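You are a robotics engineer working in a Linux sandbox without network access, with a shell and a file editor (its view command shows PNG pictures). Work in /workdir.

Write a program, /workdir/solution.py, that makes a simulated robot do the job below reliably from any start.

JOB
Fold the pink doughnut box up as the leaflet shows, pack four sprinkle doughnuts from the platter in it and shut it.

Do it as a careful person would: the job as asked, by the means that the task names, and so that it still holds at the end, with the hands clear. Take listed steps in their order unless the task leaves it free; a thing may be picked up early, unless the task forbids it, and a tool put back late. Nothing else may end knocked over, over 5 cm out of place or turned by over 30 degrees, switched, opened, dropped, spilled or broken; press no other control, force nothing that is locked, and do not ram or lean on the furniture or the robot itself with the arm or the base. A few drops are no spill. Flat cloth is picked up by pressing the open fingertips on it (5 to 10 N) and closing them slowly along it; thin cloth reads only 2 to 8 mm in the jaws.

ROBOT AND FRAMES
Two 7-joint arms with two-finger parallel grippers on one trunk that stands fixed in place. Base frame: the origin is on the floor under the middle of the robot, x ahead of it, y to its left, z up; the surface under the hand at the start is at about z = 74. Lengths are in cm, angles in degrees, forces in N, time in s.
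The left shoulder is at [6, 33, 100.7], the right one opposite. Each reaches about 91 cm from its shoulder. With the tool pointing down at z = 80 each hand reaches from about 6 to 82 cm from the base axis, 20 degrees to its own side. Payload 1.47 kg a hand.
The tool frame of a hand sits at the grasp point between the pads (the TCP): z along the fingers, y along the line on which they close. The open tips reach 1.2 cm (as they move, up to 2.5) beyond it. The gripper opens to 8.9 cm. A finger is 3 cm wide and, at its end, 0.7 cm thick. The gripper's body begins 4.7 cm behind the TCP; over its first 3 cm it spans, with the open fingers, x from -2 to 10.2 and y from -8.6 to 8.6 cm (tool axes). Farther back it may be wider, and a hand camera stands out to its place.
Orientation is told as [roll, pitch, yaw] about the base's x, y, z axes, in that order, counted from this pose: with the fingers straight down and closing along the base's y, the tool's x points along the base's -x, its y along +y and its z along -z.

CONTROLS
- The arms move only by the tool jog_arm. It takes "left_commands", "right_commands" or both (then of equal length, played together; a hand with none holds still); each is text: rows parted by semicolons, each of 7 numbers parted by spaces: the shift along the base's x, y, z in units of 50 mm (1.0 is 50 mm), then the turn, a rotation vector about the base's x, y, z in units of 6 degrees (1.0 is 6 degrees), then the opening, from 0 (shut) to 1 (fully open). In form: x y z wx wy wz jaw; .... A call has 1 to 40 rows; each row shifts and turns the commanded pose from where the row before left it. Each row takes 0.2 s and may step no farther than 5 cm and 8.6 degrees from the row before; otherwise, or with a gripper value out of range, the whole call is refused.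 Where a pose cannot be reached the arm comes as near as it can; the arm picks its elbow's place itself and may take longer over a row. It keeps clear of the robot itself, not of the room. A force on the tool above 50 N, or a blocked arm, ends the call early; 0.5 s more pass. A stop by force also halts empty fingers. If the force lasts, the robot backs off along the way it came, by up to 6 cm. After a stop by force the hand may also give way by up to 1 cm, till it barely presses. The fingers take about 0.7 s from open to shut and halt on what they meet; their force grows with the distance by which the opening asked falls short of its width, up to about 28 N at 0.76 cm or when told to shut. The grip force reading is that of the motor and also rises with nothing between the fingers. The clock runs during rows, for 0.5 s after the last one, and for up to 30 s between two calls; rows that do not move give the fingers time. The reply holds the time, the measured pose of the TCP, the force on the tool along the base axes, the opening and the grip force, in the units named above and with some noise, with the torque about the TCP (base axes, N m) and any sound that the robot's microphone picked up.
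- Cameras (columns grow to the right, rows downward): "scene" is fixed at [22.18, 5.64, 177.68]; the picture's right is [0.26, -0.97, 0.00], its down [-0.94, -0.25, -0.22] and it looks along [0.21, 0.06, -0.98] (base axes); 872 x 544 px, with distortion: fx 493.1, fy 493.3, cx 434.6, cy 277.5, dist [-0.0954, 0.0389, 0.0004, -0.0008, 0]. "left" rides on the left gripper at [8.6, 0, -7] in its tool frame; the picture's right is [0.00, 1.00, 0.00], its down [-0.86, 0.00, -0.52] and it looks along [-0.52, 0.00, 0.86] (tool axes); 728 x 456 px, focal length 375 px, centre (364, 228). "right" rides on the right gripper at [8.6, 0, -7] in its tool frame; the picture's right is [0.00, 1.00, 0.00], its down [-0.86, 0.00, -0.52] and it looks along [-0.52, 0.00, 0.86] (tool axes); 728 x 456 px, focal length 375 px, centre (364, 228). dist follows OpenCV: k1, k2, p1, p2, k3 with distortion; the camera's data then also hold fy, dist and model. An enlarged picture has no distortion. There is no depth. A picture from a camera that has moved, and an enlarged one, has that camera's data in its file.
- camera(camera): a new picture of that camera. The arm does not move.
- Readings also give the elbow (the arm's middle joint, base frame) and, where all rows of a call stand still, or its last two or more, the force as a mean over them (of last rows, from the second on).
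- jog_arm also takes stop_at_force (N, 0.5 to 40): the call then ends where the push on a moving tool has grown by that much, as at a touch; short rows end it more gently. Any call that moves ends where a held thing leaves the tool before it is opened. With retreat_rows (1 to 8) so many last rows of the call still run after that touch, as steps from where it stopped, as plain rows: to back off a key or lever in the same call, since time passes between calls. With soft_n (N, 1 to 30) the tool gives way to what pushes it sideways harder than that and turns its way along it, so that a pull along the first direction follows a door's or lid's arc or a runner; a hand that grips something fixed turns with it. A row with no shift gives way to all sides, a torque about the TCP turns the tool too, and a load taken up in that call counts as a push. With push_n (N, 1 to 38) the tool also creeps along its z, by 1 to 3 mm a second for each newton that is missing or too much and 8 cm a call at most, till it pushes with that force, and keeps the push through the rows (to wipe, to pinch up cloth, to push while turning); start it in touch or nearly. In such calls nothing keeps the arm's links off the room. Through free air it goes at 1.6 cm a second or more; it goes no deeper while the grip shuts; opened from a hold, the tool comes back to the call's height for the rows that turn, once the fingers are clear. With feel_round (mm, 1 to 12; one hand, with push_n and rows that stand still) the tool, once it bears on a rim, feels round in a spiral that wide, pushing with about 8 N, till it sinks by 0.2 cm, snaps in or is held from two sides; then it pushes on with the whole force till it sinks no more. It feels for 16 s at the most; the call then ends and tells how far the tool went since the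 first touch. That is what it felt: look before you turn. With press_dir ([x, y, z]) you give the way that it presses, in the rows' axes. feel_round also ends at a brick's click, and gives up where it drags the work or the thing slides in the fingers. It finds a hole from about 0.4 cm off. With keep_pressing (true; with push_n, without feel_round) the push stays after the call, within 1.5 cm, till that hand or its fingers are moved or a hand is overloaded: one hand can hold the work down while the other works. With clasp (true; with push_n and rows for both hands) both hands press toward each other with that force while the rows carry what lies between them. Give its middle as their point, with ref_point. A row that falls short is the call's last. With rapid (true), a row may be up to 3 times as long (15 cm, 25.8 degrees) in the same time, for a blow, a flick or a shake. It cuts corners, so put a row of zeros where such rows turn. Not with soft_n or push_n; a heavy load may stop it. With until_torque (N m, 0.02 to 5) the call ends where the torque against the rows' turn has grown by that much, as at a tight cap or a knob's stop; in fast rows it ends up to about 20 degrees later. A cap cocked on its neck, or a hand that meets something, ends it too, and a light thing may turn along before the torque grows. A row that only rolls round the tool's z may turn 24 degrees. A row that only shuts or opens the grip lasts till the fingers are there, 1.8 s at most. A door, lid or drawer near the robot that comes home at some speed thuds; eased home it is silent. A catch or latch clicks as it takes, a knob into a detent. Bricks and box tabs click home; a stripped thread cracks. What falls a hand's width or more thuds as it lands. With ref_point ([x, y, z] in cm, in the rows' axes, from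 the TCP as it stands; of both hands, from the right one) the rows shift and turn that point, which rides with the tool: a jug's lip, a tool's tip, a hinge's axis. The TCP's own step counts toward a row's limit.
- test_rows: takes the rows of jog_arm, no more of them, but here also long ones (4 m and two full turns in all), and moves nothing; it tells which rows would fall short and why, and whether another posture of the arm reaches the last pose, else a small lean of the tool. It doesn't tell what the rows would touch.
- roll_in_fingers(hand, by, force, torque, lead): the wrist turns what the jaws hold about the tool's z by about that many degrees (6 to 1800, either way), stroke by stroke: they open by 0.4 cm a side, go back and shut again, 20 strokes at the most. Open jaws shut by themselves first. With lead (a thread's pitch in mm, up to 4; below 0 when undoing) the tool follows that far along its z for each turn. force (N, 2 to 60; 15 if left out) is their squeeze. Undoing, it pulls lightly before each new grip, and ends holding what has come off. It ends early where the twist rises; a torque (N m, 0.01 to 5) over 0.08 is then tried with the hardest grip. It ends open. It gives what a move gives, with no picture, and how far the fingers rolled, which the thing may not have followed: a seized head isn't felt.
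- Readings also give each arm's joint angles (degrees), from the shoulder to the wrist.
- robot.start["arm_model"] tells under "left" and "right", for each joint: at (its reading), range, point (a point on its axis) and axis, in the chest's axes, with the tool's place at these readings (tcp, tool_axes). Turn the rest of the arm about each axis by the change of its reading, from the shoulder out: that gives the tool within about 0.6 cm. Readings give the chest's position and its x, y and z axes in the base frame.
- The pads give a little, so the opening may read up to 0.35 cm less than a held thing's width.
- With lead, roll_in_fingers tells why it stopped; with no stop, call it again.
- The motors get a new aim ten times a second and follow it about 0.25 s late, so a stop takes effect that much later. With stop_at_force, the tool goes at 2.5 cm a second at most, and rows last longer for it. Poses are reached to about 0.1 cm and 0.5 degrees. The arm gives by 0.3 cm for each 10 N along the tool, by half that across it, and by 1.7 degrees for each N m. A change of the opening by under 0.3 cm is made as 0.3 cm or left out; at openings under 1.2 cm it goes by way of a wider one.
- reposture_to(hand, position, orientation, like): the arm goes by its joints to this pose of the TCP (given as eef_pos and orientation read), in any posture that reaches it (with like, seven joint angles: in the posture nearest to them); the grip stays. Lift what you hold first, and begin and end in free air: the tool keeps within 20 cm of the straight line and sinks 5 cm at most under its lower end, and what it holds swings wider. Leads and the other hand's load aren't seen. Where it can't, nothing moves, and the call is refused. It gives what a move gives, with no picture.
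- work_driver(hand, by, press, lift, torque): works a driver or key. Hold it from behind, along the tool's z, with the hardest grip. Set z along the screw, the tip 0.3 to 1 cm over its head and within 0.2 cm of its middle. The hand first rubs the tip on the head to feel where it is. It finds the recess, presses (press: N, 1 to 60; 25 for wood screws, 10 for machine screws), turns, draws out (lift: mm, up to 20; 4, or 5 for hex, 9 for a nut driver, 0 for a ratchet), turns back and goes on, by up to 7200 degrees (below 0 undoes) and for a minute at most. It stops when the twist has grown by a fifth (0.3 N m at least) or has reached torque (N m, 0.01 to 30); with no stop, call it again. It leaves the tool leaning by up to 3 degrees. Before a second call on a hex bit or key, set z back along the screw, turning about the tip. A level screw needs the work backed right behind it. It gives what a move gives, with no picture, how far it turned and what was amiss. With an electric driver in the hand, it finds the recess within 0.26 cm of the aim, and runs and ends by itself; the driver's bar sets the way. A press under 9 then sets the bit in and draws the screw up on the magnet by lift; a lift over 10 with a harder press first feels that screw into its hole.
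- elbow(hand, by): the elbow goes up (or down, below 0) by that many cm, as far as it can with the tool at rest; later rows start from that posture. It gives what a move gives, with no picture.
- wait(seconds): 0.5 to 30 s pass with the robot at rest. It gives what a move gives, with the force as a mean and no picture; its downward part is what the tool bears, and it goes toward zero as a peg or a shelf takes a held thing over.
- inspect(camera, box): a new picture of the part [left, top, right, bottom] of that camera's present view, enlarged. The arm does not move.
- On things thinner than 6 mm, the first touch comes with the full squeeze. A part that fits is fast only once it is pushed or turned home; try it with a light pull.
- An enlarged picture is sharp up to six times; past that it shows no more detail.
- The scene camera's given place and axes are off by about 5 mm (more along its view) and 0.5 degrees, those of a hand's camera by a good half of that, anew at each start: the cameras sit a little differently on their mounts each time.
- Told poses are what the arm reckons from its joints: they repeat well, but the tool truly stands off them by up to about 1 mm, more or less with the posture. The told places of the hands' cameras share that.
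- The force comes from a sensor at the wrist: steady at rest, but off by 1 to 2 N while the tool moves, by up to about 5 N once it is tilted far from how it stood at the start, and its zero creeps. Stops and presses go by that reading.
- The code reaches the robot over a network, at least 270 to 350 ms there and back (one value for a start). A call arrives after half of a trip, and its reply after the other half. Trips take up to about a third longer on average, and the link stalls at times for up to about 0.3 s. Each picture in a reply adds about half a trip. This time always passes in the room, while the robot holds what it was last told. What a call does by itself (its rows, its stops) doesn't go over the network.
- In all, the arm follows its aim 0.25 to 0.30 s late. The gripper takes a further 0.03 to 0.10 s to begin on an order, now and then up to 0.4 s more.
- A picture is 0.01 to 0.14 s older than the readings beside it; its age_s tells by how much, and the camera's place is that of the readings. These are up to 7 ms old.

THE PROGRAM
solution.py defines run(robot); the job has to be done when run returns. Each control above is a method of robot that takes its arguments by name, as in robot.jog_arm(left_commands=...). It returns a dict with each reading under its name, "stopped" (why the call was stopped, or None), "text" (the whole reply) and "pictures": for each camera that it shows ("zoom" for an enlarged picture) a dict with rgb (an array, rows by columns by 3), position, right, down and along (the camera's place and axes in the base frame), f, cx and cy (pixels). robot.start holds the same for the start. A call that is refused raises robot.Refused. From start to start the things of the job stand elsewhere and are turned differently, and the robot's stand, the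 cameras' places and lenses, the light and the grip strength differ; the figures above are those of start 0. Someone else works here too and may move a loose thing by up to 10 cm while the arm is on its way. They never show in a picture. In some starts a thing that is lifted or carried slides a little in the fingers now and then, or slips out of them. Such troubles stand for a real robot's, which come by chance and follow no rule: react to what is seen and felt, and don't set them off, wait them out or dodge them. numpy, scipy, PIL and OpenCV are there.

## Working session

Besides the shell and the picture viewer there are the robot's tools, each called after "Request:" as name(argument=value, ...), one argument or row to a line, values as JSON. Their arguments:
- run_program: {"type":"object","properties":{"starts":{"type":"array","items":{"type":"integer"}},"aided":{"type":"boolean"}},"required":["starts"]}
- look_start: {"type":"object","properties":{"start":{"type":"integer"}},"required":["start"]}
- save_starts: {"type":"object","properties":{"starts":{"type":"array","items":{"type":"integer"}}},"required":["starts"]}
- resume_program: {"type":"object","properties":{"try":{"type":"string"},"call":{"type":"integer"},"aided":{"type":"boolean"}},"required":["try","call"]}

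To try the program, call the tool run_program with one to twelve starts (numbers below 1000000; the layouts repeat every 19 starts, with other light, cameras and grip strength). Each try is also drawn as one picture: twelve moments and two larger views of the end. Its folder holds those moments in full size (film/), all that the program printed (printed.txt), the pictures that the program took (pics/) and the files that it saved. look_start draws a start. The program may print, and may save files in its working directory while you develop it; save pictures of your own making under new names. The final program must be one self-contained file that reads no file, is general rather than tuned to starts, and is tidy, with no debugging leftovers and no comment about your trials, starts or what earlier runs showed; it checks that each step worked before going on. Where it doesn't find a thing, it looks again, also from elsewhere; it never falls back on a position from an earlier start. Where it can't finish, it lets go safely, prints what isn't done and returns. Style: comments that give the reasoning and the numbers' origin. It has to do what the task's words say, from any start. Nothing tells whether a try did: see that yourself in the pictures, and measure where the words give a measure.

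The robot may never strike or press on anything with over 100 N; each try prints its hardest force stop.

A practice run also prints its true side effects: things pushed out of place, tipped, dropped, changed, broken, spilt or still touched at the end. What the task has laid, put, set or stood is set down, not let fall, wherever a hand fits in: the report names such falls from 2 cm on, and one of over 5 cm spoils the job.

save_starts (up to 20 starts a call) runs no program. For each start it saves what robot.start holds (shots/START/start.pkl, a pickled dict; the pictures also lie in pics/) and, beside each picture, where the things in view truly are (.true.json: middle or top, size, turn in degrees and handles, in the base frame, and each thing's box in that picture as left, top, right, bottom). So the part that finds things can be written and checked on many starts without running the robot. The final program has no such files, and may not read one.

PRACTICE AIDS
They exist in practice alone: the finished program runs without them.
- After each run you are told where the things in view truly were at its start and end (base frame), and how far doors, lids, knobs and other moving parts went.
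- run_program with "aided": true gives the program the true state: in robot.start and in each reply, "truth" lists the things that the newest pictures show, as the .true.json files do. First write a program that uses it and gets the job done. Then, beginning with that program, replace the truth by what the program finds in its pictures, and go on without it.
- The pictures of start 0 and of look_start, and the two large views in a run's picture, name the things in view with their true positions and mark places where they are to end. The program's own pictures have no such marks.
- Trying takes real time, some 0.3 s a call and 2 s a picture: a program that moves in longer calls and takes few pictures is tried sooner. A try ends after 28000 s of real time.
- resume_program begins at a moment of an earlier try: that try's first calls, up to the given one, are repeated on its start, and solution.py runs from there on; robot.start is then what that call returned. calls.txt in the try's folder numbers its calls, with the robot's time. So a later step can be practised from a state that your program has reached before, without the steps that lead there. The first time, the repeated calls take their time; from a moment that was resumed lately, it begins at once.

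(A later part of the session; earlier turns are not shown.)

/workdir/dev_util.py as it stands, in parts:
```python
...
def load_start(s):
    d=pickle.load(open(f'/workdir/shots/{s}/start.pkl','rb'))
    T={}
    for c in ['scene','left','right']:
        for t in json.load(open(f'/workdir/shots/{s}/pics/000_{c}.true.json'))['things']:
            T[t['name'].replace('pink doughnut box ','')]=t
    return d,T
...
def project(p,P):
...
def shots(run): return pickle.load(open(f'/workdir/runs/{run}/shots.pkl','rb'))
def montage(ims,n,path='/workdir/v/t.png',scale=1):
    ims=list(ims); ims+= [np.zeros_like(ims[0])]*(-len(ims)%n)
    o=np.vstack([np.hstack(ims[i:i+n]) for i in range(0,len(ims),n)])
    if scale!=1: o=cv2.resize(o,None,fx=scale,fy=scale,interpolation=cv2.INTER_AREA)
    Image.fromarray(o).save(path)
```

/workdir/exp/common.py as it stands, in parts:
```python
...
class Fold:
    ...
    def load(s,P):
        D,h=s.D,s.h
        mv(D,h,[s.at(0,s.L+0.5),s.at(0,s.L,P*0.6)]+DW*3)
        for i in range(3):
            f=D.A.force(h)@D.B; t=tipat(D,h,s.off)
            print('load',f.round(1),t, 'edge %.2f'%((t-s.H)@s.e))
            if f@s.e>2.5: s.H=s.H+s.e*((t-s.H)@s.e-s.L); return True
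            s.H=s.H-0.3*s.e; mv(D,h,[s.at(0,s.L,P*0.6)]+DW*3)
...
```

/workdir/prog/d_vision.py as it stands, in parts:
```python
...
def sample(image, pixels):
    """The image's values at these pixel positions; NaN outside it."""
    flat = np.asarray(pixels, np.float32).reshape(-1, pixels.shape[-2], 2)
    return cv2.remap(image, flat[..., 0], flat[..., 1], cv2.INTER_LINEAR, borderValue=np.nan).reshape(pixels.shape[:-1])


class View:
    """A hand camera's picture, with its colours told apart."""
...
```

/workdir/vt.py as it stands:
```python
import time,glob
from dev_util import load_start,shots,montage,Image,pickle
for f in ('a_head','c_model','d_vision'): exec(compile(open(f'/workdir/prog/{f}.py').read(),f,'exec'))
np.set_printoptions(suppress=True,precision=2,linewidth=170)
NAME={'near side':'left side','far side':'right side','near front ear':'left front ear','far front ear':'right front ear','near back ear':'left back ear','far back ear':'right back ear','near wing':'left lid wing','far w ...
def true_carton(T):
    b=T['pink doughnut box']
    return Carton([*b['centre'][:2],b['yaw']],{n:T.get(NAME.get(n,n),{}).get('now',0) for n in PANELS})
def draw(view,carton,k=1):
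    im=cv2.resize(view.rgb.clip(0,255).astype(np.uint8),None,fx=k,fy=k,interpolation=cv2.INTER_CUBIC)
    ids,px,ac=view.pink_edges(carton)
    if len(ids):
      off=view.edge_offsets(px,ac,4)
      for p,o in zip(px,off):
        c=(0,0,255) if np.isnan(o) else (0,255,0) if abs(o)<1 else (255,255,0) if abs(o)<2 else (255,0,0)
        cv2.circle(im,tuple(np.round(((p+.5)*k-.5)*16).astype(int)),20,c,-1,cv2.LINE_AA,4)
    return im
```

View /workdir/v/t.png

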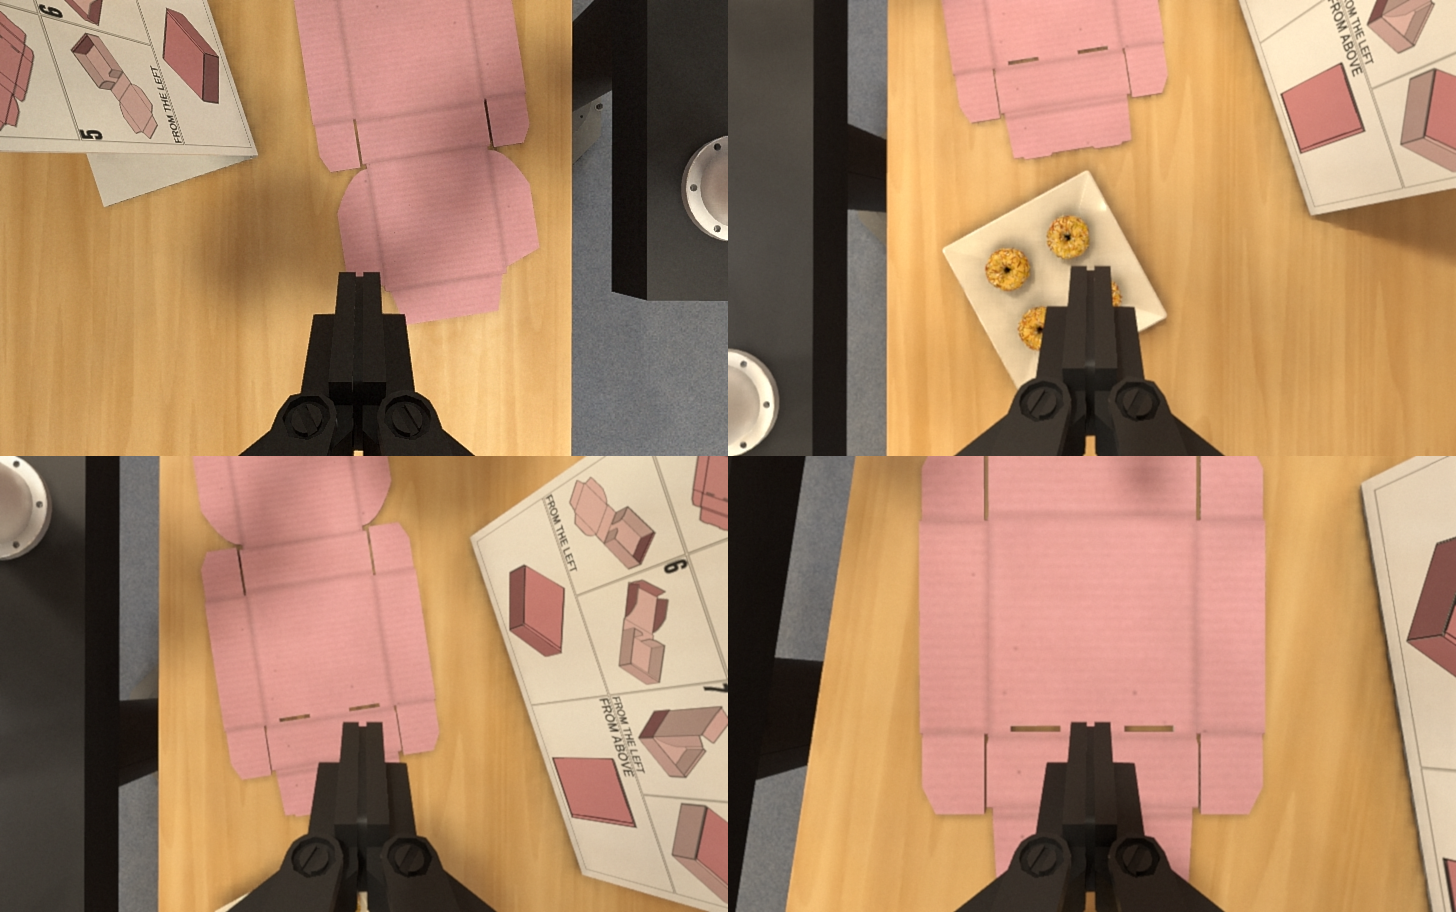

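```bash
cd /workdir && cat > /tmp/a.py <<'E'
from vt import *
from dev_util import *
ims=[]
for s in range(19):
    d,T=load_start(s)
    D={}
    for c in ('scene','right','left'):
        for t in json.load(open(f'shots/{s}/pics/000_{c}.true.json'))['things']:
            if 'box' not in t['name']: D[(t['name'],tuple(t.get('centre',[0])))]=t
    names=[k[0] for k in D]; pl=[t for t in D.values() if t['name']=='platter'][0]
    dn=[t for t in D.values() if 'doughnut' in t['name']]
    print(s,set(names)-{'sprinkle doughnut','platter'},len(dn),pl['centre'][:2],pl['yaw'],[round(float(np.hypot(*(np.array(t['centre'][:2])-pl['centre'][:2]))),1) for t in dn])
    p=d['pictures']['right']; u=project(p,pl['centre'])
    im=cv2.warpAffine(p['rgb'],np.float32([[1,0,140-u[0]],[0,1,120-u[1]]]),(280,240))
    ims.append(im)
montage(ims,5)
E
PYTHONPATH=. python3 /tmp/a.py
```

```text
Traceback (most recent call last):
  File "/tmp/a.py", line 1, in <module>
    from vt import *
  File "/workdir/vt.py", line 2, in <module>
    from dev_util import load_start,shots,montage,Image,pickle
  File "/workdir/dev_util.py", line 1, in <module>
    import numpy as np, cv2, json, pickle
ModuleNotFoundError: No module named 'cv2'
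```

View /workdir/v/t.png

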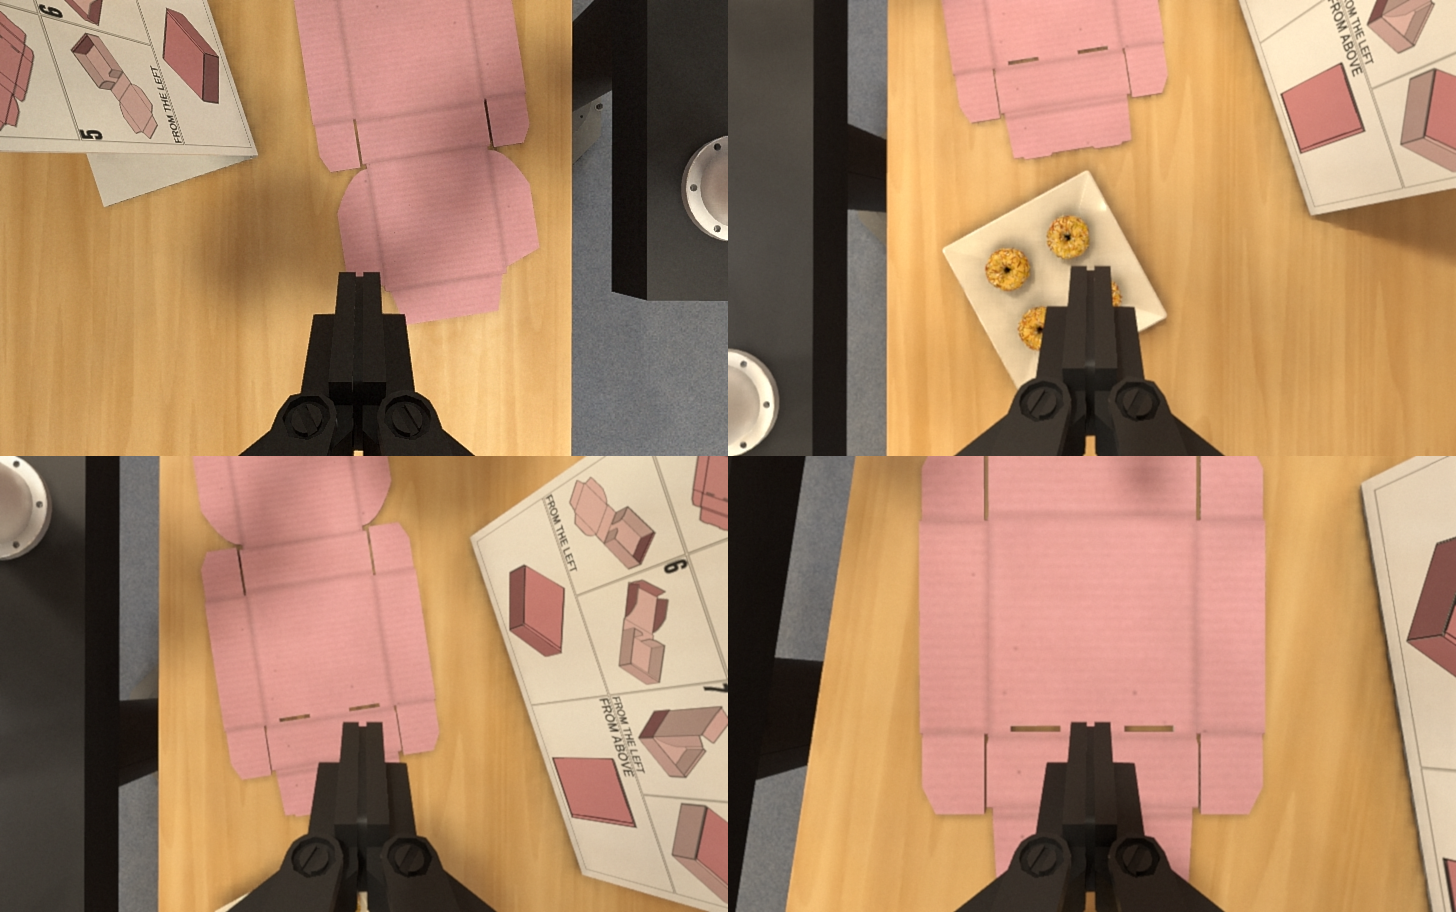

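```bash
cd /workdir && cp /tmp/a.py t_a.py && python3 t_a.py
```

```text
0 set() 4 [43.7, -13.0] 138.0 [5.4, 5.5, 5.5, 5.5]Traceback (most recent call last):
  File "/workdir/t_a.py", line 10, in <module>
    names=[k[0] for k in D]; pl=[t for t in D.values() if t['name']=='platter'][0]
                                ~~~~~~~~~~~~~~~~~~~~~~~~~~~~~~~~~~~~~~~~~~~~~~~^^^
IndexError: list index out of range
```

```bash
cd /workdir && sed -i "s/pl=\[t for t in D.values() if t\['name'\]=='platter'\]\[0\]/pl=([t for t in D.values() if t['name']=='platter']+[dict(centre=[45,-15,75],yaw=None)])[0]/" t_a.py && python3 t_a.py
```

```text
0 set() 4 [43.7, -13.0] 138.0 [5.4, 5.5, 5.5, 5.5]
1 set() 4 [45, -15] None [11.7, 16.5, 18.4, 8.8]
2 set() 4 [46.7, -27.0] 46.0 [5.4, 5.6, 5.4, 5.6]
3 set() 4 [45.5, -18.4] -151.0 [5.5, 5.4, 5.4, 5.5]
4 set() 4 [64.1, -25.3] -50.0 [5.4, 5.6, 5.4, 5.5]
5 set() 4 [49.9, -25.2] 43.0 [5.4, 5.6, 5.5, 5.5]
6 set() 4 [51.6, -10.8] -56.0 [5.5, 5.5, 5.5, 5.5]
7 {'leaflet'} 4 [45.4, -34.0] -107.0 [5.4, 5.5, 5.5, 5.6]
8 {'leaflet'} 4 [43.2, -2.1] 92.0 [5.4, 5.4, 5.6, 5.5]
9 set() 4 [54.0, -17.2] 51.0 [5.4, 5.4, 5.6, 5.5]
10 set() 4 [45, -15] None [21.9, 16.9, 10.9, 17.7]
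11 {'leaflet'} 4 [39.4, -17.7] -102.0 [5.4, 5.6, 5.5, 5.5]
12 set() 4 [48.9, -18.5] 176.0 [5.5, 5.5, 5.5, 5.5]
13 {'leaflet'} 4 [45.2, -16.0] 4.0 [5.4, 5.5, 5.5, 5.6]
14 set() 4 [44.7, -16.5] -154.0 [5.5, 5.5, 5.5, 5.5]
15 set() 4 [54.3, -16.0] -62.0 [5.5, 5.4, 5.6, 5.5]
16 set() 4 [45, -15] None [12.9, 7.5, 5.4, 13.9]
17 {'leaflet'} 4 [44.1, -13.3] -28.0 [5.4, 5.5, 5.5, 5.5]
18 set() 4 [50.4, -20.8] 123.0 [5.5, 5.5, 5.4, 5.4]
```

View /workdir/v/t.png

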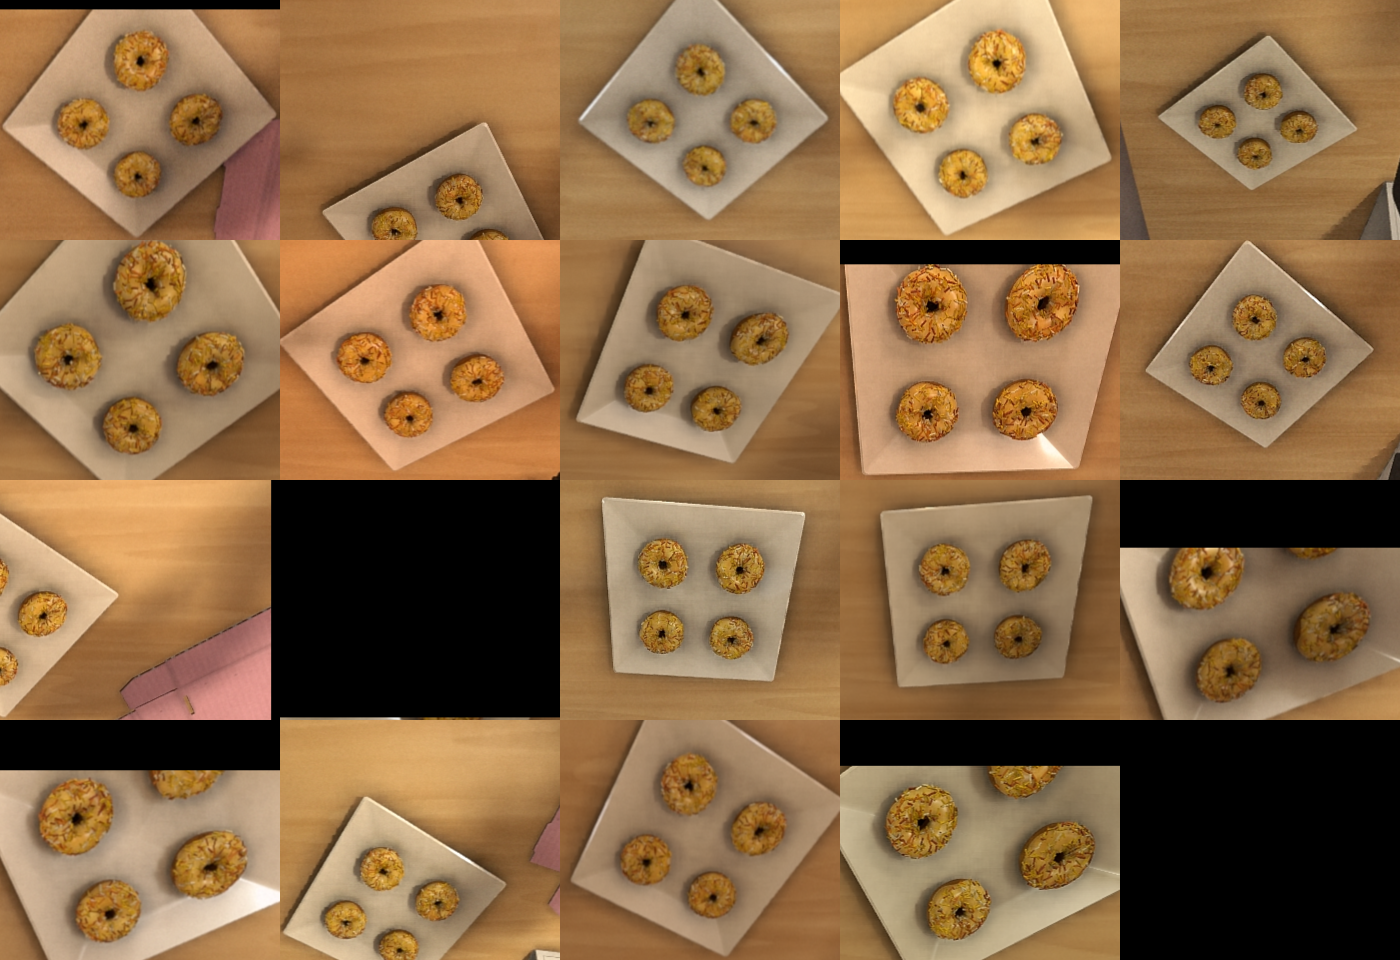

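```bash
cd /workdir && cat > t_a.py <<'E'
from vt import *
from dev_util import *
ims=[]
for s in range(19):
    d,T=load_start(s)
    dn=[t for t in json.load(open(f'shots/{s}/pics/000_right.true.json'))['things'] if t['name']=='sprinkle doughnut']
    v=View('right',d['pictures']['right'])
    if not dn: continue
    a=np.linspace(0,6.28,40)[:,None]; r=np.array([.8,1.2,1.6,2.0])
    out=[]
    for t in dn:
        P=np.stack([t['centre'][0]+r*np.cos(a),t['centre'][1]+r*np.sin(a),76.4+0*r*a],-1)
        y=sample(v.yellow,v.project(P)); p=sample(v.pink,v.project(P))
        out.append((y[np.isfinite(y)],p[np.isfinite(p)]))
    y=np.concatenate([o[0] for o in out]); p=np.concatenate([o[1] for o in out])
    w=v.yellow[(v.yellow>0.6)&(np.abs(v.pink)<.3)]
    print(s,len(dn),np.percentile(y,[5,25,50,75]),np.percentile(p,[5,50,95]),'wood',np.percentile(w,[50,90,95]))
    if s in(0,2,6,13,15,17): ims.append(cv2.applyColorMap(np.nan_to_num(v.yellow*80+20).clip(0,255).astype(np.uint8),cv2.COLORMAP_JET)[...,::-1])
montage(ims,3,scale=.6)
E
python3 t_a.py
```

```text
0 4 [1.15 1.52 1.78 2.05] [-0.67 -0.36  0.02] wood [1.   1.14 1.2 ]
1 4 [1.05 1.58 1.85 2.1 ] [-0.68 -0.37 -0.02] wood [1.   1.17 1.24]
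2 4 [0.63 1.5  1.79 2.03] [-0.74 -0.41  0.06] wood [0.98 1.16 1.2 ]
3 4 [1.18 1.6  1.84 2.13] [-0.71 -0.42 -0.04] wood [1.   1.16 1.23]
4 4 [1.32 1.64 1.86 2.06] [-0.71 -0.44 -0.14] wood [1.   1.15 1.2 ]
5 4 [1.11 1.53 1.85 2.17] [-0.81 -0.43  0.  ] wood [1.   1.13 1.17]
6 4 [1.19 1.58 1.84 2.08] [-0.6  -0.31  0.05] wood [1.02 1.19 1.27]
7 4 [1.1  1.53 1.8  2.08] [-0.72 -0.41 -0.07] wood [0.99 1.15 1.21]
8 4 [1.06 1.55 1.89 2.23] [-0.78 -0.37  0.26] wood [1.01 1.14 1.19]
9 4 [0.86 1.53 1.85 2.13] [-0.71 -0.37  0.09] wood [1.   1.17 1.24]
10 4 [1.26 1.61 1.86 2.11] [-0.71 -0.43 -0.07] wood [1.   1.17 1.23]
11 4 [1.47 1.61 1.82 2.21] [-0.63 -0.37 -0.19] wood [1.   1.17 1.21]
12 4 [1.17 1.63 1.89 2.17] [-0.83 -0.46 -0.09] wood [0.99 1.14 1.21]
13 4 [1.19 1.58 1.86 2.13] [-0.71 -0.4  -0.09] wood [1.   1.15 1.2 ]
14 4 [0.85 1.51 1.82 2.13] [-0.58 -0.26  0.11] wood [1.   1.14 1.24]
15 4 [1.05 1.56 1.86 2.17] [-0.71 -0.38  0.03] wood [0.99 1.16 1.24]
16 4 [1.21 1.57 1.83 2.07] [-0.7  -0.4  -0.08] wood [1.   1.17 1.22]
17 4 [1.21 1.57 1.83 2.07] [-0.7  -0.41 -0.08] wood [1.   1.14 1.18]
18 4 [1.08 1.6  1.93 2.22] [-0.83 -0.41  0.11] wood [1.   1.13 1.19]
```

View /workdir/v/t.png

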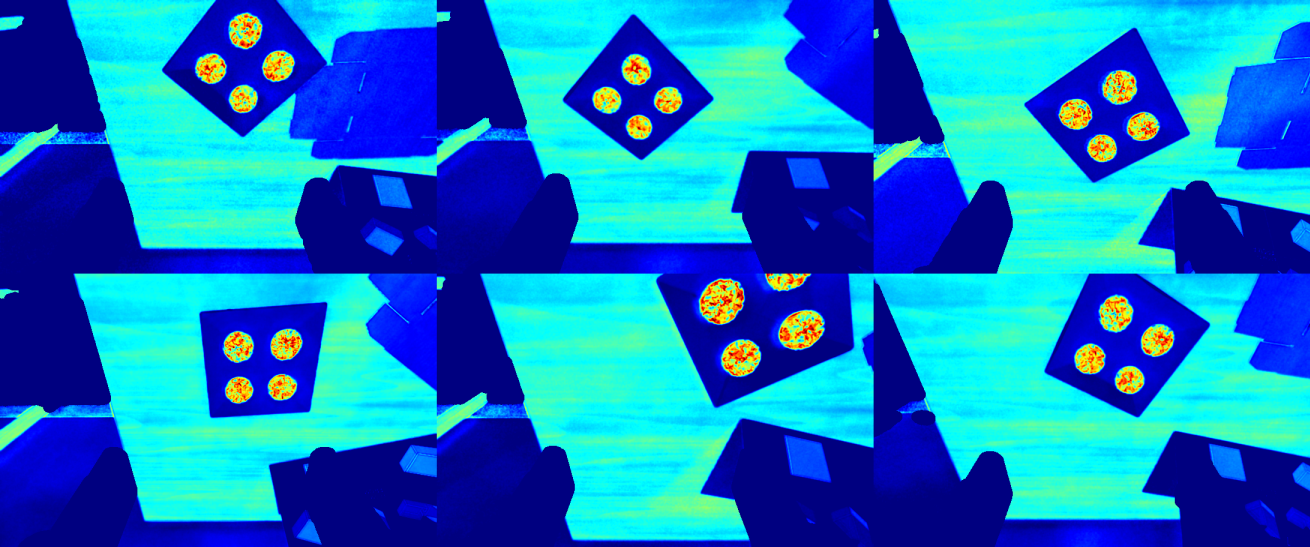

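```bash
cd /workdir && for r in 036 037 038 039; do echo "## $r"; cut -c1-150 runs/${r}_start3/printed.txt; grep -n . runs/${r}_start3/calls.txt | tail -1 | cut -c1-80; done; head -5 runs/037_start3/calls.txt | cut -c1-200
```

```text
## 036
press l tcp[ 0.04 17.56  3.05] F[-2.4 -0.8 23. ] w0.00 box[0.  0.  0.2] y9 t0 RS79 LBE79 RFE92 RBE77 LFE92 
push 9.2 r tcp[ 9.13 -5.23  4.96] F[ 0.1 -0.1  0.1] w0.00 box[0.  0.  0.2] y9 t0 RS90 
push 9.0 r tcp[ 9.03 -5.21  4.96] F[ 3.6 -0.5 -0.3] w0.00 box[0.  0.  0.2] y9 t0 RS92 
push 8.9 r tcp[ 8.94 -5.21  5.07] F[ 4.3  0.2 -0.4] w0.00 box[-0.1  0.   0.2] y9 t0  
off box[-0.1  0.   0.2] y9 t0 RS89 
z 0.012788710436282713
press l tcp[-0.09  3.43  3.01] F[ 1.1 -2.  26.2] w0.00 box[-0.1  0.1  0.1] y9 t0 LS91 
load [-0.6 -4.6  0. ] [ -4.35 -19.03   0.06] edge 10.88
P r tcp[ -3.34 -19.52   2.67] F[-0.1 -9.4  0.1] w0.00 box[-0.1  0.1  0.1] y9 t0 IW1 WT1 
lift 37.1 r10.52 r tcp[ -3.39 -17.12   9.02] F[ 1.1 -3.4  0.7] w0.00 box[-0.1  0.1  0.1] y9 t0 IW12 WT13 FW25 
up 95.3 r10.31 r tcp[-3.27 -7.86 13.07] F[-0.3 -1.1 -0.3] w0.00 box[-0.1  0.2  0.1] y9 t0 IW6 WT7 FW88 
o30 r tcp[-2.34 -7.25 11.23] F[-0.1 -2.   2.9] w0.00 box[-0.1  0.2  0.1] y9 t0 IW13 WT16 FW91 
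o45 r tcp[-2.28 -6.86 10.34] F[ 0.1 -1.3  4.1] w0.00 box[-0.1  0.2  0.1] y9 t0 WT30 
o60 r tcp[-2.28 -6.15  9.56] F[ 0.5 -1.3  3.7] w0.00 box[-0.1  0.2  0.1] y9 t0 WT48 
o75 r tcp[-2.28 -5.73  8.7 ] F[ 0.  -1.6  4.2] w0.00 box[-0.1  0.2  0.1] y9 t0 IW12 WT66 
o90 r tcp[-2.29 -5.62  8.07] F[ 1.  -0.3  3.9] w0.00 box[-0.1  0.2  0.1] y9 t0 IW10 WT80 
o110 r tcp[-2.28 -5.11  7.2 ] F[ 0.9 -1.2  4.6] w0.00 box[-0.1  0.2  0.1] y9 t0 WT97 RS90 
o130 r tcp[-2.32 -4.37  5.78] F[0.2 0.9 4.5] w0.00 box[-0.1  0.2  0.1] y9 t0 IW30 WT98 RFE91 
o150 r tcp[-2.37 -4.54  4.55] F[-0.7  1.3  5. ] w0.00 box[-0.1  0.1  0.1] y9 t0 IW52 LFE91 RFE90 
o165 r tcp[-2.36 -4.82  4.37] F[0.1 5.9 6.7] w0.00 box[-0.1  0.1  0.1] y9 t0 IW59 LFE90 RFE90 
o180 r tcp[-2.37 -5.01  4.35] F[ 0.9 13.8 10.7] w0.00 box[-0.1  0.1  0.1] y9 t0 IW62 WT97 LFE90 FW89 
120:120 260.6 s camera
## 037
a r tcp[-1.05 -4.51  9.29] F[-2.8 -6.7  3.8] w0.00 box[0.  0.  0.1] y9 t0 IW10 WT61 LBE79 RBE77 FW91 LFE92 LS91 RS89 RFE92 
open r tcp[-1.15 -6.49  9.2 ] F[ 1.8 -0.2  2.1] w4.56 box[0.  0.  0.1] y9 t0 IW9 WT63 
(-8.6, 4.5, 5.5) g0 r tcp[-1.01 -6.51  8.03] F[-0.5 -4.3  7.7] w4.56 box[0.  0.  0.1] y9 t0 IW10 WT77 FW90 
(-8.4, 4.4, 4) g1 r tcp[-1.2  -6.15  6.21] F[-1.6 -0.4  2.4] w4.32 box[0.  0.  0.1] y9 t0 WT98 IW14 FW90 RS90 
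(-8.35, 4.2, 2.5) g1 r tcp[-1.02 -6.23  4.83] F[-0.7  0.   3.1] w4.20 box[0.  0.  0.1] y9 t0 IW31 LFE92 
(-8.35, 3.7, 1.3) g1 r tcp[-1.11 -6.46  3.66] F[0.4 0.4 1.3] w3.83 box[-0.  -0.1  0.1] y9 t0 IW45 RFE91 stopped in row 4 (right hand): the held thing 
(-8.35, 3.2, 0.7) g1 r tcp[-1.   -6.65  3.15] F[0.6 1.2 1.6] w3.20 box[0.1 0.1 0.1] y9 t0 IW56 LFE91 RFE90 stopped in row 4 (right hand): the held thi
(-8.35, 2.7, 0.9) g4 r tcp[-0.98 -6.95  3.35] F[-0.1  0.9 -0.7] w2.60 box[0.1 0.1 0.2] y9 t1 IW62 FW89 WT97 LFE90 RFE90 BW0 
(-8.35, 2.2, 1.2) g10 r tcp[-0.97 -7.24  3.72] F[-0.5  1.  -0.4] w2.48 box[ 0.2 -0.2  0.4] y9 t2 IW67 WT94 BW2 
(-8.35, 1.7, 1.5) g15 r tcp[-1.   -7.41  3.97] F[ 0.7  1.7 -0.8] w2.12 box[ 0.2 -0.2  0.5] y9 t3 IW82 WT84 BW3 
(-8.35, 1.3, 1.8) g12 r tcp[-1.04 -7.68  4.23] F[ 0.7  2.6 -1.6] w1.60 box[ 0.1 -0.2  0.6] y9 t3 IW98 WT74 BW3 
(-8.35, 0.9, 1.9) g9 r tcp[-1.05 -7.92  4.3 ] F[ 0.1  1.3 -3.2] w1.12 box[ 0.2 -0.2  0.6] y9 t4 IW108 FW90 WT70 
125:125 273.8 s camera
## 038
(-8.2, 0.5, 1.9) g10 r tcp[-1.02 -7.86  4.34] F[ 0.5  2.5 -3.9] w1.12 box[ 0.1 -0.2  0.7] y9 t4 IW108 FW90 WT70 LFE90 RFE90 LBE79 RBE77 BW4 LS91 RS90 
(-8.2, 0.5, 0.9) g15 r tcp[-0.99 -8.04  3.42] F[ 0.1 -0.9 -1.2] w0.92 box[ 0.1 -0.2  0.2] y9 t0 IW110 WT71 BW0 
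(-8.0, 0.1, 0.9) g14 r tcp[-1.   -8.    3.43] F[ 0.1 -0.5 -1.4] w0.92 box[ 0.1 -0.1  0.2] y9 t0  
(-8.0, 0.1, 0.5) g14 r tcp[-0.93 -7.95  3.32] F[-2.1 -1.7  4.9] w0.92 box[ 0.2 -0.1  0.2] y9 t0 IW109 WT71 
(-8.35, 1.25, 0.5) g0 r tcp[-1.   -7.73  3.1 ] F[ 0.2 -0.7  0.3] w1.27 box[ 0.1 -0.   0.1] y9 t0 IW103 WT76 
(-8.2, 0.6, 0.5) g17 r tcp[-1.05 -7.86  3.07] F[-0.2  0.7  0.1] w0.92 box[ 0.1 -0.   0.2] y9 t0 WT77 
(-8.8, 2.0, 0.8) g0 r tcp[-1.11 -7.79  3.37] F[ 0.3 -0.2  0. ] w1.96 box[ 0.1 -0.   0.1] y9 t0 IW102 
(-9.8, 4, 0.8) g0 r tcp[-1.11 -7.78  3.28] F[ 0.3 -0.2 -0.1] w4.04 box[ 0.1 -0.   0.1] y9 t0  
133:133 290.7 s camera
## 039
f3 [-0.04 -7.73  5.47] r tcp[-0.04 -7.74  7.91] F[0.6 0.4 2.6] w0.00 box[0.  0.  0.1] y9 t0 WT81 IW98 FW90 LBE79 RBE77 RFE90 LS91 RS90 heard: click, c
f6 [-0.04 -7.72  5.45] r tcp[-0.04 -7.74  7.89] F[-0.9  0.2  6.7] w0.00 box[0.  0.  0.1] y9 t0  
f10 [-0.04 -7.73  5.45] r tcp[-0.04 -7.75  7.89] F[-0.8  0.   9.7] w0.00 box[0.  0.  0.1] y9 t0  
f15 [-0.04 -7.73  5.44] r tcp[-0.05 -7.76  7.88] F[ 1.2  1.2 13.5] w0.00 box[0.  0.  0.2] y9 t0  
f20 [-0.03 -7.7   5.41] r tcp[-0.05 -7.74  7.85] F[ 0.9  1.1 17.3] w0.00 box[0.  0.  0.2] y9 t0 WT85 IW94 
f26 [-0.04 -7.7   5.38] r tcp[-0.06 -7.75  7.82] F[ 2.1  2.4 21.2] w0.00 box[0.  0.  0.2] y9 t0 WT88 IW91 
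f32 [-0.02 -7.7   5.34] r tcp[-0.05 -7.75  7.78] F[ 0.9  1.7 27.5] w0.00 box[0.  0.  0.2] y9 t0 WT92 IW87 
.0
right_finger_force: 19.4
right_joint angles: [79.2, 34.4, -38.1, 104.0, 27.8, 49.9, 18.7]
right_elbow: [12.91, -14.01, 122.5]
right joints allow a turn about the tool's z of: [170.0, -250.0]
chest position: [-0.05, 0.0, 100.7]
chest axes: [[1.0, 0.0, 0.0004], [0.0, 1.0, 0.0], [-0.0004, 0.0, 1.0]]
up r tcp[-0.04 -7.78 12.69] F[-0.3 -0.1 -0.3] w0.00 box[-0.1 -0.1  0.1] y9 t0  
143:143 306.8 s camera
1 3.5 s jog_arm
2 6.6 s jog_arm
3 8.4 s jog_arm
4 10.2 s jog_arm
5 12.2 s jog_arm
```

```bash
cd /workdir && for r in 040 053; do echo "## $r"; cut -c1-150 runs/${r}_start3/printed.txt; done; cat > t_a.py <<'E'
from vt import *
for run in ('052_start3','053_start3'):
  for s in shots(run):
    rgb=cv2.GaussianBlur(s['pic']['rgb'].astype(np.float32),(0,0),.7); r,g,b=rgb.transpose(2,0,1); t=r+g+b+30
    m,y=(r+b-2*g)/t,(r-b)/t; w=(y>.19)&(m<.06); print(s['hand'][0],'%.3f %.3f'%(np.median(m[w]),np.median(y[w])),end='; ')
E
python3 t_a.py
```

```text
## 040
press l tcp[0.04 3.43 3.07] F[0.8 0.3 5.5] w0.00 box[-0.  -0.1  0.1] y9 t0 LBE79 RBE77 LS91 RS90 IW87 WT92 FW90 LFE90 RFE90 
drag l tcp[-0.1  -4.96  3.03] F[-1.   4.   8.8] w0.00 box[ 0.2 -7.1  0.1] y9 t0  
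press r tcp[-3.37 20.49  2.5 ] F[-1.7  3.4 24.2] w0.00 box[-0.  -0.1  0.2] y9 t0  
load [8.9 0.1 0.3] [11.43 21.02  0.07] edge 4.15
pre 15.9 r4.11 l tcp[11.73 20.26  3.86] F[12.1  0.4 -1.1] w0.00 box[-0.  -0.1  0.2] y9 t0 RW15 
lift 25.7 r3.89 l tcp[11.31 20.31  4.43] F[13.   1.4  0.9] w0.00 box[-0.1 -0.1  0.2] y9 t0 RW23 
top 170.8 r3.76 l tcp[ 4.81 20.28  3.37] F[0.5 0.  4.9] w0.00 box[-0.1 -0.1  0.2] y9 t0 RW172 
off box[-0.1 -0.1  0.2] y9 t0 RW92 
[12.0, 13.2, -12.9, 132.0, 30.5, 37.1, 73.6] [65.8, 46.0, -3.8, 94.2, 39.8, 16.1, -139.7]
up box[-0.1 -0.3  0.2] y9 t0  
press r tcp[ 3.14 20.55  2.53] F[ 4.2  4.2 24.6] w0.00 box[-0.  -0.1  0.2] y9 t0  stops so far: 1, the hardest at 50 N
load [-9.   0.4  0.8] [-11.5   20.96   0.04] edge 4.22
pre 15.2 r4.17 l tcp[-11.88  20.23   3.83] F[-11.1  -1.6  -1.5] w0.00 box[-0.  -0.1  0.2] y9 t0 LW15 stops so far: 1, the hardest at 50 N
lift 26.7 r3.97 l tcp[-11.43  20.23   4.53] F[-11.3   0.7   0.4] w0.00 box[ 0.1 -0.1  0.2] y9 t0 LW25 stops so far: 1, the hardest at 50 N
top 170.9 r3.61 l tcp[-5.02 20.25  3.34] F[-1.2 -0.6  7.7] w0.00 box[ 0.1 -0.1  0.2] y9 t0 LW172 stops so far: 1, the hardest at 50 N
off box[ 0.1 -0.1  0.2] y9 t0 LW92 stops so far: 1, the hardest at 50 N
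[13.6, -20.5, -7.6, 170.7, 25.8, 27.9, 82.5] [63.7, 62.0, -20.8, 63.0, 54.8, 54.2, -7.6]
up box[-0.  -0.3  0.2] y9 t0  stops so far: 1, the hardest at 50 N
press r tcp[ 0.92 17.68  2.72] F[ 3.1  2.3 21.9] w0.00 box[0.  0.  0.2] y9 t0  stops so far: 1, the hardest at 50 N
load [-1.   9.   1.3] [-4.000e-02  3.271e+01  3.000e-02] edge 4.16
pre 16.7 r4.06 l tcp[-2.000e-02  3.296e+01  3.610e+00] F[-0.6 10.3 -0.3] w0.00 box[-0.1 -0.2  0.2] y9 t0 TUCK15 stops so far: 1, the hardest at 50 N
lift 27.3 r4.00 l tcp[-3.000e-02  3.264e+01  4.290e+00] F[-0.3 12.5  2.6] w0.00 box[-0.1 -0.3  0.2] y9 t0 TUCK26 stops so far: 1, the hardest at 50 N
top 171.5 r3.67 l tcp[-0.15 26.05  3.04] F[-3.5  1.2 12.6] w0.00 box[-0.1 -0.3  0.2] y9 t0 TUCK172 stops so far: 1, the hardest at 50 N
off box[-0.1 -0.3  0.2] y9 t0 TUCK93 stops so far: 1, the hardest at 50 N
[17.9, -4.2, -26.8, 153.6, -3.5, 30.2, 3.0] [70.1, 50.1, -21.2, 85.6, 58.3, 38.8, -14.5]
up box[-0.3 -0.4  0.2] y9 t0  stops so far: 1, the hardest at 50 N
## 053
pair box[-0.3 -0.2  0.1] y9 t0 TUCK69 WT93 FW90 IW87 LW91 RW92 LID3 RFE90 LS91 RS90 LBE87 RBE87 
press r tcp[-0.3  -8.76  7.42] F[-2.3  0.8 26.5] w0.00 box[0.1 0.1 0.2] y9 t0  
under box[0.1 0.1 0.2] y9 t0  
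90 box[0.1 0.1 0.2] y9 t1 FW90 LID14 BW90 LBE90 RBE90 
back box[0.1 0.1 0.2] y9 t0 FW90 LID4 LBE87 RBE87 
free box[-0.2 -0.2  0.1] y9 t0 BW34 
pair box[-0.2 -0.2  0.1] y9 t0  
press r tcp[-0.33 -8.75  7.4 ] F[-2.3  1.2 25.9] w0.00 box[ 0.1 -0.   0.2] y9 t0 WT94 FW90 
50 box[ 0.1 -0.   0.1] y9 t0 WT95 LID48 FW90 IW85 TUCK67 BW90 RBE90 LBE90 
71 [0.5 0.1 1.7] [ 0.1  0.3 -0.3] box[ 0.  -0.6  0.1] y9 t0 LID70 TUCK62 IW84 
push [0.1 1.1 1.8] [ 0.4 -1.1 -0.3] box[0.  0.3 0.1] y9 t0 TUCK98 LID74 BW90 
77 [0.3 2.  3.4] [ 0.3 -1.9 -0.9] box[0.  0.3 0.1] y9 t0 TUCK96 LID78 
away [-0.2  0.1  1.5] [ 0.4  0.4 -0.4] box[0.  0.3 0.1] y9 t0 LID80 TUCK96 
93 [-2.7  1.   8.5] [ 0.4  0.1 -0.4] box[0.  0.2 0.1] y9 t0 LID93 
end box[0.1 0.2 0.2] y9 t0 TUCK87 BW88 
l -0.029 0.231; r -0.026 0.242; r -0.027 0.238; l -0.031 0.224; r -0.029 0.237; l -0.030 0.226; l -0.028 0.208; l -0.032 0.229; r -0.028 0.240; r -0.024 0.236; r -0.028 0.237; l -0.032 0.223; r -0.031 0.231; l -0.032 0.223; r -0.028 0.237; r -0.017 0.250; l -0.030 0.226; r -0.028 0.239; 
```

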